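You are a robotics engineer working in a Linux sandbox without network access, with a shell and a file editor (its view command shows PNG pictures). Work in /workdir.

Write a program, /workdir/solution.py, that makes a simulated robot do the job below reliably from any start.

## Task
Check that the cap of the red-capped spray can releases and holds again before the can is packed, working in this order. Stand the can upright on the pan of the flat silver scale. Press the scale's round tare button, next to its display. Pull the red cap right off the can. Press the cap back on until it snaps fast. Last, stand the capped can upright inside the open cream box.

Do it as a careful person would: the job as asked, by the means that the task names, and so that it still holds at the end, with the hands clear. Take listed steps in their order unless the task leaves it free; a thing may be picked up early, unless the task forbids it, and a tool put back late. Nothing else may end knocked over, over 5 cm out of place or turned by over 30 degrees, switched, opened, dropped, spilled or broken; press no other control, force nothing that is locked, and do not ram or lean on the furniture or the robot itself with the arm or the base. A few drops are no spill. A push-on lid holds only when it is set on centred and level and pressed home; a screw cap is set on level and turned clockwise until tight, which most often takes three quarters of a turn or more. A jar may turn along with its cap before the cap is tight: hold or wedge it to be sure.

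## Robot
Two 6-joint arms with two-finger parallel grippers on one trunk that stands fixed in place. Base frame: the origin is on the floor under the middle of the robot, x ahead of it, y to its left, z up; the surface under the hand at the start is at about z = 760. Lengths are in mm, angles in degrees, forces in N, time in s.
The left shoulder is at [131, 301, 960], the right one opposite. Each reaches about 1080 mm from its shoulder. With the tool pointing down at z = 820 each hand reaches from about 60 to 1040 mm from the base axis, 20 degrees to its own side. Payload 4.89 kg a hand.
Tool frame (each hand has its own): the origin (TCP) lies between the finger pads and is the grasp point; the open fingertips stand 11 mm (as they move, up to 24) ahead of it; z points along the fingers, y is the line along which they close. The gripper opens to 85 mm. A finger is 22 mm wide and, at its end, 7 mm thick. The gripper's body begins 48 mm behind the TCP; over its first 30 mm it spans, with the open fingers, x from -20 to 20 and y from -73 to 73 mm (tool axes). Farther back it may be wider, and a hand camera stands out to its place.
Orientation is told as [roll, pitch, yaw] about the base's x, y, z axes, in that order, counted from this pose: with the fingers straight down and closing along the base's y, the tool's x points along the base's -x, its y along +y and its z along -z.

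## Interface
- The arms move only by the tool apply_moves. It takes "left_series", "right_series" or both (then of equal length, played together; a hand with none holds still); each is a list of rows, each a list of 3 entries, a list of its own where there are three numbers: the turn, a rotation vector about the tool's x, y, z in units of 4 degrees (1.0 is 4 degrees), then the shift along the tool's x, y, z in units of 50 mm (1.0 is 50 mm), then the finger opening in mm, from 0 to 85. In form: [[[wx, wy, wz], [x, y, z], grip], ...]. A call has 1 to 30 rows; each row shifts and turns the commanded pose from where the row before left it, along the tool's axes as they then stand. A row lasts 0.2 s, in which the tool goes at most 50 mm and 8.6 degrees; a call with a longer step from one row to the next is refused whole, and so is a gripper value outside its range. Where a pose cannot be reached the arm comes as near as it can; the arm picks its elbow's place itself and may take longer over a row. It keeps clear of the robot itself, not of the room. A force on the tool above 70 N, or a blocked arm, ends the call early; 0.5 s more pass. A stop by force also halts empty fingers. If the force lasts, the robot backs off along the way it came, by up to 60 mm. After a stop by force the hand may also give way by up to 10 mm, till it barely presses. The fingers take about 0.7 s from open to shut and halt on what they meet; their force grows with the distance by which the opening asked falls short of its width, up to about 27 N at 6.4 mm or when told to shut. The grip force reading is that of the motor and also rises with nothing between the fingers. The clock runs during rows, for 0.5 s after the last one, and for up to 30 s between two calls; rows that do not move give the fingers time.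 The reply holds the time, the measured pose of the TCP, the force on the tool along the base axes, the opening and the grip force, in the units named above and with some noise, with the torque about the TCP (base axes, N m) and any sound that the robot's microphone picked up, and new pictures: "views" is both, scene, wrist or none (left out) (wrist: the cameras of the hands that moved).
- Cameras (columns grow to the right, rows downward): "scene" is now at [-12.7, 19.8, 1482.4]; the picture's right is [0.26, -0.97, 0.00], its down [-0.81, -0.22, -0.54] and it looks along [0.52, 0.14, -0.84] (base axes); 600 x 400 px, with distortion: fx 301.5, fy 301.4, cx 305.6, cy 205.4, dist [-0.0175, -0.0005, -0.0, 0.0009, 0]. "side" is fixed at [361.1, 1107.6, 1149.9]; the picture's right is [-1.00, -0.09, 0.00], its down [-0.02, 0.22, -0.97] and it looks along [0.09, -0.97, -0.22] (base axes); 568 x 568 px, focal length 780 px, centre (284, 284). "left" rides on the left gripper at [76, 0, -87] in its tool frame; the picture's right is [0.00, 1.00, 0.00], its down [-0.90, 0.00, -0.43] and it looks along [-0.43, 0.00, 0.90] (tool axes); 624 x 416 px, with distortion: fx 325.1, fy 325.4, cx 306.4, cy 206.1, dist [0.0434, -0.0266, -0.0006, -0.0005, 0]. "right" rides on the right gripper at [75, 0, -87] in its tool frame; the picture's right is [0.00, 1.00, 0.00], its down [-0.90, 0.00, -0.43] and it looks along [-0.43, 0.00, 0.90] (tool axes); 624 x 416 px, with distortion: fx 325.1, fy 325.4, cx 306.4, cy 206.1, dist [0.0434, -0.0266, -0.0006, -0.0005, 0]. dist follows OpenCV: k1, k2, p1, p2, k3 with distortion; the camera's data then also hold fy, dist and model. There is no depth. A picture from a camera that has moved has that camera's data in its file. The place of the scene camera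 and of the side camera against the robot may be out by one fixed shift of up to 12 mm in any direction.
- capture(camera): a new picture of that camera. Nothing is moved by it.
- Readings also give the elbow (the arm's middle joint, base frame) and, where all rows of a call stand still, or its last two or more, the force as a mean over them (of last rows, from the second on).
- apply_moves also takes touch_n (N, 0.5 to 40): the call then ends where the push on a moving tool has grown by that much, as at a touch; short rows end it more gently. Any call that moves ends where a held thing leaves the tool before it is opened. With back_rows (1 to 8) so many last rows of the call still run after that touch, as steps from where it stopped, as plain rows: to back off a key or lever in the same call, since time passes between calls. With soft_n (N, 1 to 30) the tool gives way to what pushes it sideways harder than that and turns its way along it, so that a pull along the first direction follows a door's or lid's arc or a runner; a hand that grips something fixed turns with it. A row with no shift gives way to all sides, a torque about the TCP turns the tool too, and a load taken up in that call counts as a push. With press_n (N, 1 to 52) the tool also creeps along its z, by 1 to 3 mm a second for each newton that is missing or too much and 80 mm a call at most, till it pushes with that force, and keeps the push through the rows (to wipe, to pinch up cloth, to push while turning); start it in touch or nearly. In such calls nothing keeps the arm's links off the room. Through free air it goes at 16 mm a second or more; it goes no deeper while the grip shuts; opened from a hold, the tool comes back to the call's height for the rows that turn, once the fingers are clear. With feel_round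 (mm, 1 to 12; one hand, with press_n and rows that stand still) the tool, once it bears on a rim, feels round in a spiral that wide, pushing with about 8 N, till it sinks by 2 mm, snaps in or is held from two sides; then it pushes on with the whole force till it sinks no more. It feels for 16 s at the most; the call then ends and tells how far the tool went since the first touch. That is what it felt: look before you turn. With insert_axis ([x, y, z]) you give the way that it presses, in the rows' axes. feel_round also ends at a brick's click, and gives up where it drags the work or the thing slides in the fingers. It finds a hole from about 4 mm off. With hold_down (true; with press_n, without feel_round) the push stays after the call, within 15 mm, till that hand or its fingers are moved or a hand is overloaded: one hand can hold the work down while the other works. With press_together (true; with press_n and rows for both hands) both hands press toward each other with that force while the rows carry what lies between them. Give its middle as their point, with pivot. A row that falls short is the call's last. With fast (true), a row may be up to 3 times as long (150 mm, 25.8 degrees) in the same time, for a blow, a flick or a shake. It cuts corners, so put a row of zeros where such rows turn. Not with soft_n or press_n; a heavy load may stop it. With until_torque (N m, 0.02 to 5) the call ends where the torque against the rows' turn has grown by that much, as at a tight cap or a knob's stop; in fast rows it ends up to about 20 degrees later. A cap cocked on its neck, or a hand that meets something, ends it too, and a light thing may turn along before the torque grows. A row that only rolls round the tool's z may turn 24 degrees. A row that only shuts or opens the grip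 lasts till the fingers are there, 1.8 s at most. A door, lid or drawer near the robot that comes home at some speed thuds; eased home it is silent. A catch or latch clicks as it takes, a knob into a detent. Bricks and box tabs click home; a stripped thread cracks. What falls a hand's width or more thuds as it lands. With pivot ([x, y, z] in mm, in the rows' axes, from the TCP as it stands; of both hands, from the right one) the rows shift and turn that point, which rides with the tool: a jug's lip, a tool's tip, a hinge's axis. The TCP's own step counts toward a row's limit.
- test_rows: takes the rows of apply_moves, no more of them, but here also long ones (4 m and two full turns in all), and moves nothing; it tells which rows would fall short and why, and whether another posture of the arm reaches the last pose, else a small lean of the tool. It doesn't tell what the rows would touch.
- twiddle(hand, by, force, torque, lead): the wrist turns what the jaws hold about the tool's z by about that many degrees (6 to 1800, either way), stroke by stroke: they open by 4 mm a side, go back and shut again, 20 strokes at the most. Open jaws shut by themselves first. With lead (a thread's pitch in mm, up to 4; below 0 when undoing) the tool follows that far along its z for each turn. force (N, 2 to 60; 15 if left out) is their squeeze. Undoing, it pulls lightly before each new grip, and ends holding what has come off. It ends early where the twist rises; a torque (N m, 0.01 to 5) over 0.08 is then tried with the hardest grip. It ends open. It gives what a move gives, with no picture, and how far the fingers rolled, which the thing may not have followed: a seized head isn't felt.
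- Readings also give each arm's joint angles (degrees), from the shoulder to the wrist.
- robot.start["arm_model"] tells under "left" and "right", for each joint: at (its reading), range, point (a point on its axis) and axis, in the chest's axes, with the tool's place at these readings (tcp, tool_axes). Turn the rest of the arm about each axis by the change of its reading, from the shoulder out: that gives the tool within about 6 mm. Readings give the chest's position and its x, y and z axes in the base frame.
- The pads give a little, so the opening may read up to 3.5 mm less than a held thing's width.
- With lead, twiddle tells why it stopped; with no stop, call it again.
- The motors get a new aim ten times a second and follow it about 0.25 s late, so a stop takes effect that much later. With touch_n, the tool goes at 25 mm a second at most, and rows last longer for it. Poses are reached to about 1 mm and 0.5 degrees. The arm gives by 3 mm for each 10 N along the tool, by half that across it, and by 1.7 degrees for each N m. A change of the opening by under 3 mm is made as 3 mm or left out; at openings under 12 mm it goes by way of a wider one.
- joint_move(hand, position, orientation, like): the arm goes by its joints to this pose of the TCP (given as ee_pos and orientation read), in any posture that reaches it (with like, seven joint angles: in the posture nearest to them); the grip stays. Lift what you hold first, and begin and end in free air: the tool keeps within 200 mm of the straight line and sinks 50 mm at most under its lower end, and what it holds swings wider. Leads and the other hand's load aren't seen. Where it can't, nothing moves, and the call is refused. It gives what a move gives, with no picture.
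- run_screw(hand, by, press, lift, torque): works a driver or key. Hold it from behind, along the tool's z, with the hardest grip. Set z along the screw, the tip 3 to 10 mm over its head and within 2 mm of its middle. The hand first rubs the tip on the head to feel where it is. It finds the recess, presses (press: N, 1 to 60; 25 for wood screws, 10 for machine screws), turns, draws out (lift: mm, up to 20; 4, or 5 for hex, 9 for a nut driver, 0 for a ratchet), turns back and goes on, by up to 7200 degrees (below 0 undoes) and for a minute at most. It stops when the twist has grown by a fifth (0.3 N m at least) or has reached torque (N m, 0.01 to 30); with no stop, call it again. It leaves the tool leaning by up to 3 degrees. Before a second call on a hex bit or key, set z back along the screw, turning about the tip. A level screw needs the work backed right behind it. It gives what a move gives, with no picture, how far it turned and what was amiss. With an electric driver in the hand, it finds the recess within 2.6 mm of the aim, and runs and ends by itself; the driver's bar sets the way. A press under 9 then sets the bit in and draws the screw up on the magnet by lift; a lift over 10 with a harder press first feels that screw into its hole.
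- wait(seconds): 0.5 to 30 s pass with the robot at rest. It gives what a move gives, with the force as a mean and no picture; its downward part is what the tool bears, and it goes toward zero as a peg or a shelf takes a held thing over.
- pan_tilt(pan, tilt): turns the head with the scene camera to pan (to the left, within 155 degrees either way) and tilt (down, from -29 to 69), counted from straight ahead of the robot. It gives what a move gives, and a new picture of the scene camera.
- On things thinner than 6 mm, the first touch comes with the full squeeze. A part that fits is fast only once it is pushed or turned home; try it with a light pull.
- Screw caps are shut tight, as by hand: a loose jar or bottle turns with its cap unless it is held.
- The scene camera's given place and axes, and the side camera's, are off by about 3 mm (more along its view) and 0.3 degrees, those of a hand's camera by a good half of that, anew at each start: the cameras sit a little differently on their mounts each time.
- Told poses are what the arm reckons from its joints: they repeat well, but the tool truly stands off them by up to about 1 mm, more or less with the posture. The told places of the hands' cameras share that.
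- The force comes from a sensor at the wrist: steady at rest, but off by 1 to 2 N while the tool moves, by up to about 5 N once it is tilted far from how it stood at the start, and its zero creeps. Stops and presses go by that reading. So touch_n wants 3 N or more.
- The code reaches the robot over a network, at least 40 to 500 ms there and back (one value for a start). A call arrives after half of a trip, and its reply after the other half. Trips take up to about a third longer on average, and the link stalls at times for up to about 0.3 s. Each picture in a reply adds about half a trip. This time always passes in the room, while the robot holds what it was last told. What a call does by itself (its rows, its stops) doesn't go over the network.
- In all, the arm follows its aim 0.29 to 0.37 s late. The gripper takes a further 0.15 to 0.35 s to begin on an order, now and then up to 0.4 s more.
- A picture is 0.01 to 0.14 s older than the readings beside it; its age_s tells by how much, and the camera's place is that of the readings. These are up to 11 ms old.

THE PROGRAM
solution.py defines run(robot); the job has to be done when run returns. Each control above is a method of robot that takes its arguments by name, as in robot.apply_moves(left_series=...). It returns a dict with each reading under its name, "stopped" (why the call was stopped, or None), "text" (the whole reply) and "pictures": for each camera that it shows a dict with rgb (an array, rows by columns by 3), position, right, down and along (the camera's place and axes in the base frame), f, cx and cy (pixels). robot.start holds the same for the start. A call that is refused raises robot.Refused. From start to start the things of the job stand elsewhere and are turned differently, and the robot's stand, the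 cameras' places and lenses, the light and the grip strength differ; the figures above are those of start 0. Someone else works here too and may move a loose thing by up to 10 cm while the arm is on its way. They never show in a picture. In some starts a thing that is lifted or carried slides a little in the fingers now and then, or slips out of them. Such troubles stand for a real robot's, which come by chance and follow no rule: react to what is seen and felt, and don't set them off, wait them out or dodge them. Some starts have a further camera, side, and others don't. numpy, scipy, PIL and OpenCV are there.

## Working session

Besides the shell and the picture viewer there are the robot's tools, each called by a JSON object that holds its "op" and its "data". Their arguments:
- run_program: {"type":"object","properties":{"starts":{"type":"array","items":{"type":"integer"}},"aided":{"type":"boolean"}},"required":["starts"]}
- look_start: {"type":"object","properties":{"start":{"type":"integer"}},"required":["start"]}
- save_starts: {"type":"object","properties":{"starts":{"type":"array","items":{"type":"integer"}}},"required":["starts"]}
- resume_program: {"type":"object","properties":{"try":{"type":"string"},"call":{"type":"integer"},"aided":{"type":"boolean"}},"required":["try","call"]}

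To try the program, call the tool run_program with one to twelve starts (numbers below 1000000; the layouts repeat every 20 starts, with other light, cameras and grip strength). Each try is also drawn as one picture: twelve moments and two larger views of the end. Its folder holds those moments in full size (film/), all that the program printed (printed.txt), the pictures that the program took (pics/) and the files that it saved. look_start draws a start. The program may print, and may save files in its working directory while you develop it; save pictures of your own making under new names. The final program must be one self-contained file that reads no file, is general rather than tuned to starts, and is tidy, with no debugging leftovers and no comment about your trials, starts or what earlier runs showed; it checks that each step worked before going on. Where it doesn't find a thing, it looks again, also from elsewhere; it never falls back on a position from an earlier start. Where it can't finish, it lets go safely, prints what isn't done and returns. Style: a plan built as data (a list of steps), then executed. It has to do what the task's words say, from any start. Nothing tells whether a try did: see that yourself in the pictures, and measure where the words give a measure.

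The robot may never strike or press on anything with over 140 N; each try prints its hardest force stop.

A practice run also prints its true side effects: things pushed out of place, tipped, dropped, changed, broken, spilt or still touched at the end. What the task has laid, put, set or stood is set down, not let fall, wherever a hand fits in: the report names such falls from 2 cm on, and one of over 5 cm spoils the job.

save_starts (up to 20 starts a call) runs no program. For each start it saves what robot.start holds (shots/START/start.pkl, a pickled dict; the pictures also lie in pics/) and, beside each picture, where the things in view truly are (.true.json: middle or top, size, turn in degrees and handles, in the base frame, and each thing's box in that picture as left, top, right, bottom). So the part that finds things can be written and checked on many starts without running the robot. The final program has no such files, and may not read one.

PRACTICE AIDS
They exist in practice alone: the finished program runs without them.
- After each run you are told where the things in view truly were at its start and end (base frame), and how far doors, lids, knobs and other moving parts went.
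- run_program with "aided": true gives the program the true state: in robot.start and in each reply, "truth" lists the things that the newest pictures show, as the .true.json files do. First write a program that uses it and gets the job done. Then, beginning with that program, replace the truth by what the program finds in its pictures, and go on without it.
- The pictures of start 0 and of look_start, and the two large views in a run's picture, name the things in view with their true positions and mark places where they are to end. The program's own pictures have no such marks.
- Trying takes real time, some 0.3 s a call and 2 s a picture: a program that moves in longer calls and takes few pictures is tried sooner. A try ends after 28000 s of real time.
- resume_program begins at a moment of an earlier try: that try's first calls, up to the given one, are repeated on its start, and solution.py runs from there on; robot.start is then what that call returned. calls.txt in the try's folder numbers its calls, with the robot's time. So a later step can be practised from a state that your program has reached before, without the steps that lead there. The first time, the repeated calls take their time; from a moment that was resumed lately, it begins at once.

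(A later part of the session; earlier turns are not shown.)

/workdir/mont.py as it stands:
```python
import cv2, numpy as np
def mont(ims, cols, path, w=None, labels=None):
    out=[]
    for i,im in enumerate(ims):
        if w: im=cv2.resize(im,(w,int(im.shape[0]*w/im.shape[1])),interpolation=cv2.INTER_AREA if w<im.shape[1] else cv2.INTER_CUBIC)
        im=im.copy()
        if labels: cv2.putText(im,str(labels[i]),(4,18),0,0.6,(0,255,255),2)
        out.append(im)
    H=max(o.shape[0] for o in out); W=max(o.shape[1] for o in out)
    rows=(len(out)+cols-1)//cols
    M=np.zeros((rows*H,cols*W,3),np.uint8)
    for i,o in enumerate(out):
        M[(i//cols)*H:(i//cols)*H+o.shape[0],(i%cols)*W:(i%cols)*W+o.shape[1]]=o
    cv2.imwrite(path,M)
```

```bash
cd /workdir && cat src/10_view.py src/20_flat.py src/25_panel.py src/30_can.py; cat x/faults.py spy.py
```

```text
class View:
    """A picture together with the geometry of the camera that took it."""

    def __init__(self, picture):
        self.rgb = np.ascontiguousarray(picture["rgb"], dtype=np.uint8)
        self.origin = np.array(picture["position"], float)
        self.axes = np.array([picture[k] for k in ("right", "down", "along")], float)
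        self.focal = np.array([picture["f"], picture.get("fy", picture["f"])], float)
        self.centre = np.array([picture["cx"], picture["cy"]], float)
        self.dist = np.array(picture.get("dist", np.zeros(5)), float)
        self.size = np.array(self.rgb.shape[1::-1])

    def project(self, points):
        """Pixels of base-frame points; what lies behind the camera lands far outside."""
        local = (np.asarray(points, float) - self.origin) @ self.axes.T
        depth = np.maximum(local[..., 2], 1.0)
        x, y = local[..., 0] / depth, local[..., 1] / depth
        k1, k2, p1, p2, k3 = self.dist
        r2 = np.minimum(x * x + y * y, 2.5)
        gain = 1 + r2 * (k1 + r2 * (k2 + r2 * k3))
        x, y = np.clip(x, -8, 8), np.clip(y, -8, 8)
        u = x * gain + 2 * p1 * x * y + p2 * (r2 + 2 * x * x)
        v = y * gain + 2 * p2 * x * y + p1 * (r2 + 2 * y * y)
        return np.stack([u, v], -1) * self.focal + self.centre - 0.5

    def at_height(self, pixel, z):
        """The point at height z that is seen at this pixel."""
        plain = (np.asarray(pixel, float) + 0.5 - self.centre) / self.focal
        x, y = cv2.undistortPoints(plain.reshape(1, 1, 2), np.eye(3), self.dist).ravel()
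        ray = np.array([x, y, 1.0]) @ self.axes
        return self.origin + ray * (z - self.origin[2]) / min(ray[2], -1e-3)

    def sees(self, points, margin=2):
        pixels = self.project(points)
        return np.all((pixels >= margin) & (pixels <= self.size - 1 - margin), axis=-1)

    def sample(self, image, points):
        """Values of an image of this view at a two-dimensional array of points."""
        pixels = self.project(points).astype(np.float32)
        return cv2.remap(image, pixels[..., 0], pixels[..., 1], cv2.INTER_LINEAR,
                         borderMode=cv2.BORDER_REPLICATE)


def outline_points(shape, spacing=9.0):
    """Points round a rounded rectangle, in its own frame, and their inward normals."""
    half = np.array(shape[:2]) / 2 - shape.corner
    points, normals = [], []
    for side in range(4):
        out, along = heading(90 * side)[:2], heading(90 * side + 90)[:2]
        depth, reach = half[side % 2], half[1 - side % 2]
        for s in np.linspace(-reach, reach, int(2 * reach / spacing) + 1):
            points.append(out * (depth + shape.corner) + along * s)
            normals.append(-out)
        for angle in (22.5, 45.0, 67.5):
            radial = heading(90 * side + angle)[:2]
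            points.append(out * depth + along * reach + radial * shape.corner)
            normals.append(-radial)
    return np.array(points), np.array(normals)


def brightness(view):
    """Logarithmic brightness with the worktop's specks taken out."""
    grey = cv2.GaussianBlur(view.rgb[..., :2].mean(axis=2).astype(np.float32), (0, 0), 0.6)
    grey = cv2.morphologyEx(grey, cv2.MORPH_OPEN, np.ones((3, 3), np.uint8))
    return np.log(grey + 25)


def outline_candidates(view, bright, shape, near, reach, count, cell=3.0):
    """The best places and turns of a light outline on a darker ground, seen from straight above."""
    pad = int(np.hypot(shape.length, shape.width) / 2 / cell) + 2
    span = np.arange(-int(reach / cell) - pad, int(reach / cell) + pad + 1) * cell
    grid = np.stack(np.broadcast_arrays(near[0] + span[None], near[1] + span[:, None], shape.z), -1)
    plan = cv2.GaussianBlur(view.sample(bright, grid), (0, 0), 1.3)
    slope = np.stack(np.gradient(plan)[::-1])
    size = np.hypot(*slope) + 1e-6
    slope *= np.tanh(size / 0.08) / size * view.sees(grid, 4)
    points, normals = outline_points(shape)
    inner = len(span) - 2 * pad
    best, best_yaw = np.full((inner, inner), -1.0), np.zeros((inner, inner))
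    for yaw in range(0, 180, 3):
        spin = turn("z", yaw)[:2, :2].T
        total = np.zeros((inner, inner), np.float32)
        for (i, j), normal in zip(np.rint(points @ spin / cell).astype(int) + pad,
                                  (normals @ spin).astype(np.float32)):
            window = slope[:, j:j + inner, i:i + inner]
            total += normal[0] * window[0] + normal[1] * window[1]
        best_yaw[total > best] = yaw
        best = np.maximum(best, total)
    found = []
    for _ in range(count):
        j, i = np.unravel_index(best.argmax(), best.shape)
        found.append(Flat(*grid[j + pad, i + pad, :2], best_yaw[j, i], shape, 0.0))
        best[max(j - 6, 0):j + 7, max(i - 6, 0):i + 7] = -2
    return found


def fit_outline(view, bright, flat):
    """Settle an outline on the picture's edges; its score is the share of it that lies on one."""
    points, normals = outline_points(flat.shape, 5.0)
    pixel = np.linalg.norm(flat.middle - view.origin) / view.focal[0]
    for reach in (10.0, 5.0, 3.0):
        steps = np.arange(-reach - pixel, reach + pixel + 0.01, 0.25)
        across = points[:, None] + steps[:, None] * normals[:, None]
        rise = (view.sample(bright, flat.point(across + 1.2 * pixel * normals[:, None]))
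                - view.sample(bright, flat.point(across - 1.2 * pixel * normals[:, None])))
        peak = rise.argmax(axis=1)
        edge = ((rise.max(axis=1) > 0.1) & (peak > 0) & (peak < len(steps) - 1)
                & view.sees(flat.point(points), 5))
        if edge.sum() < 20:
            return flat._replace(score=0.0)
        seen = flat.point(across[np.arange(len(points)), peak])[edge]
        fit = least_squares(lambda p: Flat(*p, flat.shape, 0).gap(seen), flat[:3],
                            loss="cauchy", f_scale=pixel)
        flat = Flat(*fit.x, flat.shape, np.sum(np.abs(fit.fun) < 1.5 + pixel) / len(points))
    return flat


def patch(view, image, flat, centre, half, cell=0.5):
    """An upright cut-out of the scale's plate; rows run along its x, columns along its y."""
    x, y = (np.arange(-h, h + 0.01, cell) + c for h, c in zip(half, centre))
    return view.sample(image, flat.point(np.stack(np.meshgrid(x, y, indexing="ij"), -1)))


def panel_contrast(view, scale):
    """How much the places of the display and the button stand out from the plain plate."""
    colour = np.log(view.rgb.astype(np.float32) + 25)

    def mean(x, y, half):
        return patch(view, colour, scale, (x, y), half, 1.0).reshape(-1, 3).mean(axis=0)

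    if not view.sees(scale.point([DISPLAY_AT, BUTTON_AT])).all():
        return 0.0
    green = (mean(*DISPLAY_AT, (9, 27)) - mean(DISPLAY_AT[0] + 21, 0, (4, 27))) @ (-0.5, 1, -0.5)
    dark = (mean(BUTTON_AT[0] + 19, BUTTON_AT[1], (4, 6)) - mean(*BUTTON_AT, (6, 6))).mean()
    return float(np.clip(green / 0.08, 0, 1) + np.clip(dark / 0.5, 0, 1))


def find_scale(view, near, reach, least=0.55):
    """The scale, with its x pointing away from the display, or None."""
    bright = brightness(view)
    found = []
    for guess in outline_candidates(view, bright, SCALE, near, reach, 4):
        flat = fit_outline(view, bright, guess)
        for scale in (flat, flat._replace(yaw=flat.yaw - 180)):
            panel = panel_contrast(view, scale)
            if scale.score >= least and panel > 0.5:
                found.append((scale.score + 0.3 * panel, scale))
    return max(found, key=lambda f: f[0])[1] if found else None


def find_box(view, near, reach, least=0.5):
    """The box's rim, or None."""
    bright = brightness(view)
    found = []
    for guess in outline_candidates(view, bright, BOX, near, reach, 4):
        box = fit_outline(view, bright, guess)
        points, normals = outline_points(BOX)
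        rim = box.point(points + 5 * normals)
        rim = rim[view.sees(rim)]
        if box.score >= least and len(rim):
            red, green, blue = np.median(view.sample(view.rgb, rim[None])[0], axis=0)
            if green > 70 and blue < 1.25 * red:
                found.append(box)
    return max(found, key=lambda b: b.score) if found else None


def find_button(view, scale):
    """The middle of the tare button: a dark disc on the plate near where it is due. Or None."""
    cell, half = 0.5, 26.0
    grey = np.log(view.rgb.mean(axis=2).astype(np.float32) + 25)
    top = scale._replace(shape=SCALE._replace(z=BUTTON_Z - 1))
    cut = cv2.GaussianBlur(patch(view, grey, top, BUTTON_AT, (half, half), cell), (0, 0), 1.0)
    pad = int((BUTTON_RADIUS + 3) / cell)
    inner = len(cut) - 2 * pad

    def ring(radius):
        shifts = np.rint([heading(a)[:2] * radius / cell for a in range(0, 360, 15)]).astype(int) + pad
        return np.array([cut[i:i + inner, j:j + inner] for i, j in shifts])

    step = ring(BUTTON_RADIUS + 1.5) - ring(BUTTON_RADIUS - 1.5)
    score = np.tanh(step / 0.3).mean(axis=0) + 0.1 * step.mean(axis=0)
    index = np.unravel_index(score.argmax(), score.shape)
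    if np.mean(step[:, index[0], index[1]] > 0.05) < 0.6:
        return None
    return at(top.point(BUTTON_AT + (np.array(index) + pad) * cell - half), BUTTON_Z)


def shows_zero(view, scale, button):
    """Whether the display holds the short '0 g' rather than a weight; None if it can't be read."""
    middle = scale.local(button) - BUTTON_AT + DISPLAY_AT
    if not view.sees(scale.point(middle + np.array([(0, -28), (0, 28)]))).all():
        return None
    cut = patch(view, view.rgb[..., 1].astype(np.float32), scale, middle, (8, 27))
    cut = cv2.GaussianBlur(cut, (0, 0), 0.8)
    ink = np.percentile(cv2.morphologyEx(cut, cv2.MORPH_BLACKHAT, np.ones((11, 11))), 90, axis=0)
    offset = np.abs(np.linspace(-27, 27, len(ink)))
    centre = np.percentile(ink[offset < 15], 70)
    if centre < 10:
        return None
    ends = ink[(offset > 19) & (offset < 25)].reshape(2, -1).mean(axis=1)
    return bool(ends.max() < 0.3 * centre)


class Can(namedtuple("Can", "cap axis")):
    """A pose of the can or of its cap alone: the cap's middle and the way from foot to top."""

    def along(self, height):
        """The point on the axis at this height over the can's foot."""
        return self.cap + (height - CAP_MIDDLE) * self.axis

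    @property
    def foot(self):
        return self.along(0.0)

    @property
    def tilt(self):
        return float(np.degrees(np.arccos(np.clip(self.axis[2], -1, 1))))

    def gap(self, points, whole=True):
        """How far points lie outside the can, or outside its cap alone."""
        height = (points - self.foot) @ self.axis
        radius = np.linalg.norm(points - self.foot - height[:, None] * self.axis, axis=1)
        return np.max([radius - CAN_RADIUS, height - CAN_HEIGHT,
                       (0.0 if whole else CAP_RIM) - height], axis=0)


CAP_RIM, CAP_MIDDLE, CAP_TOP = CAN_HEIGHT - CAP_HEIGHT, CAN_HEIGHT - CAP_HEIGHT / 2, CAN_HEIGHT - 2.5
CAP_RADII = (32.2, 31.5)
# Bands round the can's body: heights over the foot, what is seen there, and its weight.
BODY_BANDS = ((3.0, 12.0, "red", 0.3), (12.0, 54.0, "painted", 0.1), (54.0, 126.0, "white", 0.2))


class Colours:
    """What a picture tells about where the can's red and white bands are."""

    def __init__(self, view, last_row=np.inf):
        self.view, self.last_row = view, last_row
        rgb = cv2.GaussianBlur(view.rgb.astype(np.float32), (0, 0), 0.7)
        r, g, b = np.moveaxis(rgb, 2, 0)
        excess = r - np.maximum(g, b) - np.maximum(g - b, 0)
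        block = np.ones((5, 5), np.uint8)
        sure = (excess > 18) & (excess > 0.14 * (r + 30))
        share = excess / np.maximum(cv2.dilate(excess, block), 18)
        self.red = np.clip(2.5 * share - 0.7, 0, 1) * cv2.dilate(sure.astype(np.uint8), block)
        strong = ((excess > 25) & (excess > 0.3 * (r + 30))).astype(np.uint8)
        strong = cv2.morphologyEx(strong, cv2.MORPH_OPEN, np.ones((3, 3)))
        self.hulls = [cv2.convexHull(outline) for outline in
                      cv2.findContours(strong, cv2.RETR_EXTERNAL, cv2.CHAIN_APPROX_SIMPLE)[0]]
        # Glare and fingers hide parts of the cap: what a red patch encloses counts as undecided.
        doubt = np.zeros_like(self.red)
        for hull in self.hulls:
            cv2.fillConvexPoly(doubt, hull, 0.55)
        self.red = np.maximum(self.red, cv2.erode(doubt, block))
        grey = cv2.medianBlur(view.rgb[..., 1].copy(), 5).astype(np.float32)
        ground = np.percentile(grey, 35)
        light = np.clip((grey - 1.15 * ground) / (0.6 * ground + 10), 0, 1)
        weights = {"red": self.red, "painted": np.maximum(light, self.red), "white": light - self.red}
        self.sums = {name: np.cumsum(np.pad(w, 1), axis=1, dtype=np.float32)
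                     for name, w in weights.items()}

    def blobs(self, least=25):
        """The middles of the red patches, the largest first."""
        moments = sorted(map(cv2.moments, self.hulls), key=lambda m: -m["m00"])
        return [np.array([m["m10"], m["m01"]]) / m["m00"] for m in moments if m["m00"] >= least]

    def enclosed(self, name, loops):
        """The summed weight and the area in the picture inside each closed loop of points."""
        pixels = np.minimum(self.view.project(loops), (np.inf, self.last_row))
        after = np.roll(pixels, -1, axis=1)
        middle, rise = (pixels + after) / 2, (after - pixels)[..., 1]
        sums = cv2.remap(self.sums[name], (middle[..., 0] + 0.5).astype(np.float32),
                         (middle[..., 1] + 1).astype(np.float32), cv2.INTER_LINEAR,
                         borderMode=cv2.BORDER_REPLICATE)
        area = (middle[..., 0] * rise).sum(axis=1)
        return (sums * rise).sum(axis=1) * np.sign(area), np.abs(area)

    def agreement(self, caps, axes, whole, fine=32):
        """For each pose: the red pixels and all pixels within the cap, and the body's match (0 to 1)."""
        sight = self.view.origin - caps
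        height = (sight * axes).sum(axis=1)
        side = sight - height[:, None] * axes + 1e-6
        distance = np.linalg.norm(side, axis=1)
        front = side / distance[:, None]
        beside = np.cross(axes, front)

        def surface(angles, heights, radii):
            ring = (np.cos(angles)[..., None] * front[:, None]
                    + np.sin(angles)[..., None] * beside[:, None])
            return (caps[:, None] + radii[:, None] * ring
                    + (heights - CAP_MIDDLE)[:, None] * axes[:, None])

        rim = np.linspace(-1, 1, fine, endpoint=False)
        edge = np.linspace(0, 1, fine // 2, endpoint=False)
        sweep = np.r_[rim, np.ones_like(edge), -rim, -np.ones_like(edge)]
        rise = np.r_[np.zeros_like(rim), edge, np.ones_like(rim), 1 - edge]

        def band(name, heights, radii):
            level = np.polyval(np.polyfit(heights, radii, 1), height + CAP_MIDDLE)
            limit = np.arccos(np.clip(level / distance, -1, 1))[:, None]
            return self.enclosed(name, surface(limit * sweep, np.interp(rise, (0, 1), heights),
                                               np.interp(rise, (0, 1), radii)))

        def end(level, radius):
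            ones = np.ones(2 * fine)
            circle = np.linspace(0, 2 * np.pi, 2 * fine, endpoint=False) + np.zeros((len(caps), 1))
            return np.array(self.enclosed("red", surface(circle, level * ones, radius * ones)))

        cap = np.array(band("red", (CAP_RIM, CAP_TOP), CAP_RADII))
        cap += (height + CAP_MIDDLE > CAP_TOP) * end(CAP_TOP, CAP_RADII[1])
        body = np.zeros(len(caps))
        if whole:
            for low, high, name, weight in BODY_BANDS:
                total, area = band(name, (low, high), (CAN_RADIUS, CAN_RADIUS))
                body += weight / 0.6 * total / (area + cap[1] * (high - low) / 2500 + 1e-6)
        else:
            cap += (height + CAP_MIDDLE < CAP_RIM) * end(CAP_RIM, CAP_RADII[0])
        return cap[0], cap[1], body

    def cap_area(self, point):
        """About how many pixels the cap covers at this place."""
        offset = point - self.view.origin
        distance = np.linalg.norm(offset)
        slant = max(offset @ self.view.axes[2] / distance, 0.4)
        return 4200.0 * (self.view.focal[0] / distance) ** 2 / slant ** 3

    def quality(self, can, whole=True):
        """How fully and exactly the cap's outline holds a red patch, and the body's match."""
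        caps = np.array([can.cap, can.cap + 0.15 * (self.view.origin - can.cap)])
        red, area, body = self.agreement(caps, np.array([can.axis, can.axis]), whole)
        spill = (red[1] - red[0]) / max(area[1] - area[0], 1.0)
        return float(red[0] / max(area[0], 1.0) - spill), float(body[0])


def sphere(count):
    k = np.arange(count) + 0.5
    z = 1 - 2 * k / count
    angle = k * np.pi * (3 - np.sqrt(5))
    return np.stack([np.sqrt(1 - z * z) * np.cos(angle), np.sqrt(1 - z * z) * np.sin(angle), z], 1)


def match(looks, caps, axes, whole, anchor, fine=32):
    """The mean agreement of poses with several pictures; the anchor sets the cap's size in each."""
    total = 0.0
    for look in looks:
        red, area, body = look.agreement(caps, axes, whole, fine)
        total += (2 * red - area) / look.cap_area(anchor) + 0.5 * body
    return total / len(looks)


def refine_can(looks, can, whole=True, shifts=np.eye(3), tilts=None, spread=8.0):
    """Improve a pose by a shrinking random search over the given ways to shift and to tilt."""
    rng = np.random.default_rng(0)
    tilts = np.linalg.svd(can.axis[None])[2][1:] if tilts is None else np.reshape(tilts, (-1, 3))
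    count = len(shifts) + len(tilts)
    mean, root = np.zeros(count), np.eye(count) * spread

    def poses(p):
        axes = can.axis + 0.012 * p[:, len(shifts):] @ tilts
        return can.cap + p[:, :len(shifts)] @ shifts, axes / np.linalg.norm(axes, axis=1, keepdims=True)

    for _ in range(6 + 2 * count):
        tries = mean + rng.standard_normal((30 * count, count)) @ root
        best = tries[np.argsort(-match(looks, *poses(tries), whole, can.cap))[:5 * count]]
        root = np.linalg.qr(np.r_[(best - mean) / np.sqrt(len(best)) * 0.9, root * 0.35], mode="r")
        mean = best.mean(axis=0)
    caps, axes = poses(mean[None])
    return Can(caps[0], axes[0])


def shift_can(looks, can, whole=True):
    """Improve the place of a resting can without lifting or tilting it."""
    return refine_can(looks, can, whole, shifts=np.eye(3)[:2], tilts=(), spread=4.0)


def depth_below_cap(axes, whole=True):
    """How far the lowest point of the can, or of its cap alone, lies under the cap's middle."""
    ends = np.array([0.0 if whole else CAP_RIM, CAN_HEIGHT]) - CAP_MIDDLE
    return (CAN_RADIUS * np.sqrt(np.maximum(1 - axes[..., 2] ** 2, 0))
            - (axes[..., 2:] * ends).min(axis=-1))


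def work_area_margin(points):
    """How far points lie inside the free part of the worktop."""
    x, y = points[..., 0], points[..., 1]
    return np.minimum(np.minimum(x - 100, 800 - x), 680 - np.abs(y))


def find_can(looks, whole=True, near=None, reach=np.inf):
    """The best pose of a resting can or lone cap, from the first picture's red patches."""
    view = looks[0].view
    axes = np.r_[[UP], [heading(a) for a in range(0, 360, 8)], sphere(400)]
    axes = axes[axes[:, 2] > (-0.3 if whole else -0.01)]
    heights = depth_below_cap(axes, whole)
    usual = 0.05 * ((axes[:, 2] == 1) | (axes[:, 2] == 0))
    guesses = []
    for pixel in looks[0].blobs()[:4]:
        low = view.at_height(pixel, TABLE_Z)
        rising = view.at_height(pixel, TABLE_Z + 1) - low
        middle = low + 90 * rising
        if work_area_margin(middle) < -120 or (near is not None and flat_distance(middle, near) > reach):
            continue
        for support in (TABLE_Z, PAN_Z) if whole else (TABLE_Z, PAN_Z, PAN_Z + CAP_RIM - 8):
            caps = low + (support - TABLE_Z + heights)[:, None] * rising
            scores = match(looks, caps, axes, whole, middle, 12) + usual
            for group in (axes[:, 2] == 1, axes[:, 2] == 0, usual == 0):
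                k = np.where(group, scores, -np.inf).argmax()
                guesses.append((scores[k], Can(caps[k], axes[k])))
    if not guesses:
        return None
    guesses.sort(key=lambda guess: -guess[0])
    fits = [refine_can(looks, guess, whole) for _, guess in guesses[:5]]
    scores = match(looks, np.array([f.cap for f in fits]), np.array([f.axis for f in fits]),
                   whole, fits[0].cap)
    scores += [0.03 * (f.tilt < 6 or abs(f.tilt - 90) < 8) for f in fits]
    return fits[scores.argmax()]

# ================================================================ development: deliberate drops
_rng = None; _done = set()
def _drop(job, hand, place, yaw, lean, name):
    _done.add(name)
    _log("!! FAULT", name, np.round(place).tolist(), round(yaw), round(lean))
    hand.move(place, yaw, lean)
    job.can = hand.held
    hand.set_fingers(72.0); hand.withdraw(); hand.set_fingers(SHUT); hand.stay()
    raise Trouble("dropped on purpose")
_carry = Bench.carry
def _carry2(self, hand, place, yaw=None, lean=None, **o):
    global _rng
    if _rng is None: _rng = np.random.default_rng(int(abs(self.box.x * 1000 + self.scale.y * 77)) + SEED)
    r = _rng; w = _where()
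    if "low" in FAULTS and "low" not in _done and w.endswith("stand_on_pan>hold_at"):
        _drop(self, hand, hand.aim + (-10 * UP), r.uniform(-180, 180), r.uniform(25, 35), "low")
    if "cap" in FAULTS and "cap" not in _done and "settle_cap" in w:
        _drop(self, hand, hand.aim + r.uniform(*CAP_OFF) * heading(r.uniform(0, 360)), hand.yaw, hand.lean, "cap")
    if "near" in FAULTS and "near" not in _done and "lift_into_box" in w and place[2] > 1100:
        _drop(self, hand, hand.aim + (-10 * UP), r.uniform(-180, 180), r.uniform(25, 35), "near")
    if "box" in FAULTS and "box" not in _done and "lift_into_box" in w and o.get("touch"):
        _drop(self, hand, hand.aim + r.uniform(0, 40) * heading(r.uniform(0, 360)), self.box.yaw + r.choice([0, 180]) + r.uniform(-40, 40), r.uniform(*BOX_LEAN), "box")
    return _carry(self, hand, place, yaw, lean, **o)
Bench.carry = _carry2
_push = Job.push_home
def _push2(self):
    if "tips" in FAULTS and "tips" not in _done:
        _done.add("tips"); return False
    return _push(self)
Job.push_home = _push2
SEED, CAP_OFF, BOX_LEAN = 0, (10, 45), (10, 35)


# ================================================================ development logging
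import json, sys, traceback
_F = None
def _log(*a):
    _F.write(" ".join(str(x) for x in a) + "\n"); _F.flush()
def _r(x, n=1):
    if x is None or isinstance(x, (bool, str)): return x
    if isinstance(x, Can): return f"Can{np.round(x.cap,1).tolist()} ax{np.round(x.axis,2).tolist()}"
    if isinstance(x, Flat): return f"Flat({x.x:.1f},{x.y:.1f},{x.yaw:.1f} s{x.score:.2f})"
    return np.round(np.array(x, float), n).tolist()
def _where():
    names = [f.name for f in traceback.extract_stack() if f.name in Job.__dict__ or f.name in Bench.__dict__ or f.name in Hand.__dict__]
    return ">".join(n for n in names if n not in ("move", "shift", "carry", "rest"))
class Spy:
    def __init__(self, robot):
        self._r = robot; self.start = dict(robot.start); self.start.setdefault("arm_model", {h: {"point": [[60, 420 * k, 0], [60, 282 * k, 0]]} for h, k in (("left", 1), ("right", -1))}); self.start.setdefault("chest position", [0, 0, 960]); self.Refused = robot.Refused; self.n = 0; self.T = {}; self.h = "left"
    def __getattr__(self, name):
        def call(**kw):
            self.n += 1
            try: r = getattr(self._r, name)(**kw)
            except Exception as e:
                _log(self.n, name, "REFUSED", e); raise
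            h = "left" if "left_series" in kw or kw.get("camera") == "left" else "right" if "right_series" in kw or kw.get("camera") == "right" else getattr(self, "h", "left")
            self.h = h
            t = r.get("truth") or []
            if isinstance(t, dict): t = t["things"]
            for x in t: self.T[x["name"] + ("/top" if "top" in x else "")] = x
            c, l, b = (self.T.get(k, {}) for k in ("penetrating oil can", "lid", "A-marked box"))
            tr = f"|| can {c.get('centre')} {c.get('tilt')} lid {l.get('centre')} {l.get('tilt')} box {b.get('centre',[0])[:2]} {b.get('yaw')}" if self.T else ""
            heard = [x for x in r["text"].split("\n") if x.startswith("heard")]
            _log(self.n, name[:4], kw.get("camera", h)[0], _where(), "t%.0f" % r.get("clock", -1), r.get(h + "_ee_pos"), r.get(h + "_orientation"), "F", r.get(h + "_ft_force"), "g", r.get(h + "_finger_gap"), r.get(h + "_grasp_force"), (r["stopped"] or "")[:260], *heard, tr)
            return r
        return call
def _wrap(name):
    f = globals()[name]
    def g(*a, **k):
        out = f(*a, **k)
        if name == "refine_can" and any(x.name == "find_can" for x in traceback.extract_stack()): return out
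        q = ""
        if isinstance(out, Can):
            whole = k.get("whole", a[2] if name == "refine_can" and len(a) > 2 else a[1] if name == "find_can" and len(a) > 1 else True)
            q = [_r(l.quality(out, whole), 2) for l in a[0]]
        _log("     =", name, "xy" if "shifts" in k else "", _r(out), q)
        return out
    globals()[name] = g
for _n in ("find_can", "refine_can", "find_scale", "find_box", "find_button", "shows_zero"): _wrap(_n)
_run = run
_print = print
def print(*a):
    _log("!!", *a); _print(*a)
def run(robot):
    global _F
    _F = open("log.txt", "w")
    try: _run(Spy(robot))
    except Exception:
        _log(traceback.format_exc()); raise
```

```bash
cd /workdir && cat ev.py lg.py pics.py; ls runs | tail -20; python3 lg.py 018_start10 0 400 150 | grep -n -i -E "trouble|FAULT|print|heard" | head -60
```

```text
import sys,re,glob,numpy as np
# summary of runs: troubles, can/box moved while no hand held it, slides in the fingers
for d in sorted(sum([glob.glob(f'runs/{a}*') for a in sys.argv[1:]],[])):
    try: L=open(d+'/log.txt').read().splitlines()
    except FileNotFoundError: continue
    out=[]; last=None; rel={}; first=None; boxes=set(); picked=False
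    for l in L:
        if l.startswith('!!') and 'Done' not in l: out.append(f'[{n}] '+l[3:])
        m=re.match(r'(\d+) \w+ (\w) (\S+) t\S+ (\[.*?\]) (\[.*?\]) F (\[.*?\]) g (\S+) (\S+)',l)
        if not m: continue
        n=int(m.group(1)); h=m.group(2); g=float(m.group(7)); p=np.array(eval(m.group(4)))
        t=re.search(r'\|\| can (\[.*?\]) (\S+) lid (\[.*?\]) (\S+) box (\[.*?\]) (\S+)',l)
        if not t: continue
        can,lid=np.array(eval(t.group(1))),np.array(eval(t.group(3))); boxes.add(t.group(5))
        if first is None: first=can
        if not picked and np.linalg.norm(can-first)>6: out.append(f'[{n}] can moved {first}->{can}'); first=can
        if 45<g<70:
            picked=True
            r=np.linalg.norm(lid-p)
            if h in rel and abs(r-rel[h][0])>3 and not (h=='l' and 'pull' in m.group(3)) and 'press_cap' not in m.group(3): out.append(f'[{n}] {h} slid {r-rel[h][0]:.0f} in {m.group(3)}')
            if h in rel and abs(g-rel[h][1])>1.5: out.append(f'[{n}] {h} gap {rel[h][1]}->{g}')
            rel[h]=(r,g)
        else: rel.pop(h,None)
    print(d[5:], 'calls',n, 'OK' if any('Done' in l for l in L if l.startswith('!!')) else 'FAIL', 'boxes',boxes-{'[0]'} if len(boxes-{'[0]'})>1 else '', '; '.join(out)[:600])
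import sys,re
# usage: lg.py run from to [width]
run=sys.argv[1]; a=int(sys.argv[2]); b=int(sys.argv[3]); w=int(sys.argv[4]) if len(sys.argv)>4 else 230
n=0; last=None
for l in open(f'runs/{run}/log.txt'):
    m=re.match(r'(\d+) ',l)
    if m: n=int(m.group(1))
    if a<=n<=b:
        l=l.rstrip()
        l=re.sub(r'stopped in row \d+ \(\w+ hand\): the force on the tool changed by as much as was asked[^|]*?(?=heard|\|\||$)','TOUCH ',l)
        l=re.sub(r'stopped in row \d+ \(\w+ hand\): ','STOP ',l)
        l=l.replace(', ',',').replace('.0,',',').replace('.0]',']').replace('  ',' ')
        l=re.sub(r'^(\d+ \w+ \w) (?:\w+>)*(\w+>\w+) ',r'\1 \2 ',l)
        if '||' in l:
            h,t=l.split('||')
            if t==last: l=h
            last=t
        print(l[:w])
import glob,json,re,os,sys
import numpy as np, cv2
from mont import mont
def load(f):
    p=json.load(open(f[:-4]+'.json')); p['rgb']=cv2.imread(f)[:,:,::-1].copy(); return p
def pictures(run):
    """call number -> dict(file, line, truth)"""
    fs=[f for f in sorted(glob.glob(f'runs/{run}/pics/*.png')) if not os.path.basename(f).startswith('000_')]
    out={}; k=0
    for l in open(f'runs/{run}/log.txt'):
        m=re.match(r'(\d+) (\w+) (\w) (\S+)',l)
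        if m and (m.group(2) in('capt','pan_') or 'picture' in m.group(4)) and k<len(fs):
            d=dict(file=fs[k],line=l,where=m.group(4)); k+=1
            t=re.search(r'\|\| can (\[.*?\]) (\S+) lid (\[.*?\]) (\S+) box (\[.*?\]) (\S+)',l)
            if t: d.update(can=np.array(eval(t.group(1))),can_tilt=eval(t.group(2)),lid=np.array(eval(t.group(3))),lid_tilt=eval(t.group(4)),box=eval(t.group(5)))
            out[int(m.group(1))]=d
    return out
if __name__=='__main__':
    P=pictures(sys.argv[1]); cols=int(sys.argv[2]); w=int(sys.argv[3]); ns=[int(x) for x in sys.argv[4:]]
    mont([cv2.imread(P[n]['file']) for n in ns],cols,'v/m.png',w=w,labels=ns)
012_start2
012_start3
012_start4
013_start3
014_start2
014_start3
014_start4
015_start2
015_start4
015_start6
016_start2
016_start4
016_start6
016_start7
017_start7
018_start10
018_start11
018_start4
018_start8
018_start9
31:!! FAULT low [238,-156,968] 137 28
129:99 appl l press_tare t243 [412.5,166.5,802.4] [0,-0.1,-0.1] F [0.1,-0.1,2.1] g 0.0 33.9 TOUCH heard: click 
162:124 appl r pull_cap t302 [516.9,223.9,935.4] [-0.2,0.3,54.7] F [-0.4,0.8,-0.5] g 66.0 43.6 heard: pop || can [517,222,859] 0 lid [517,222,938] 0 box [
165:!! FAULT cap [514,223,1011] 55 0
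```

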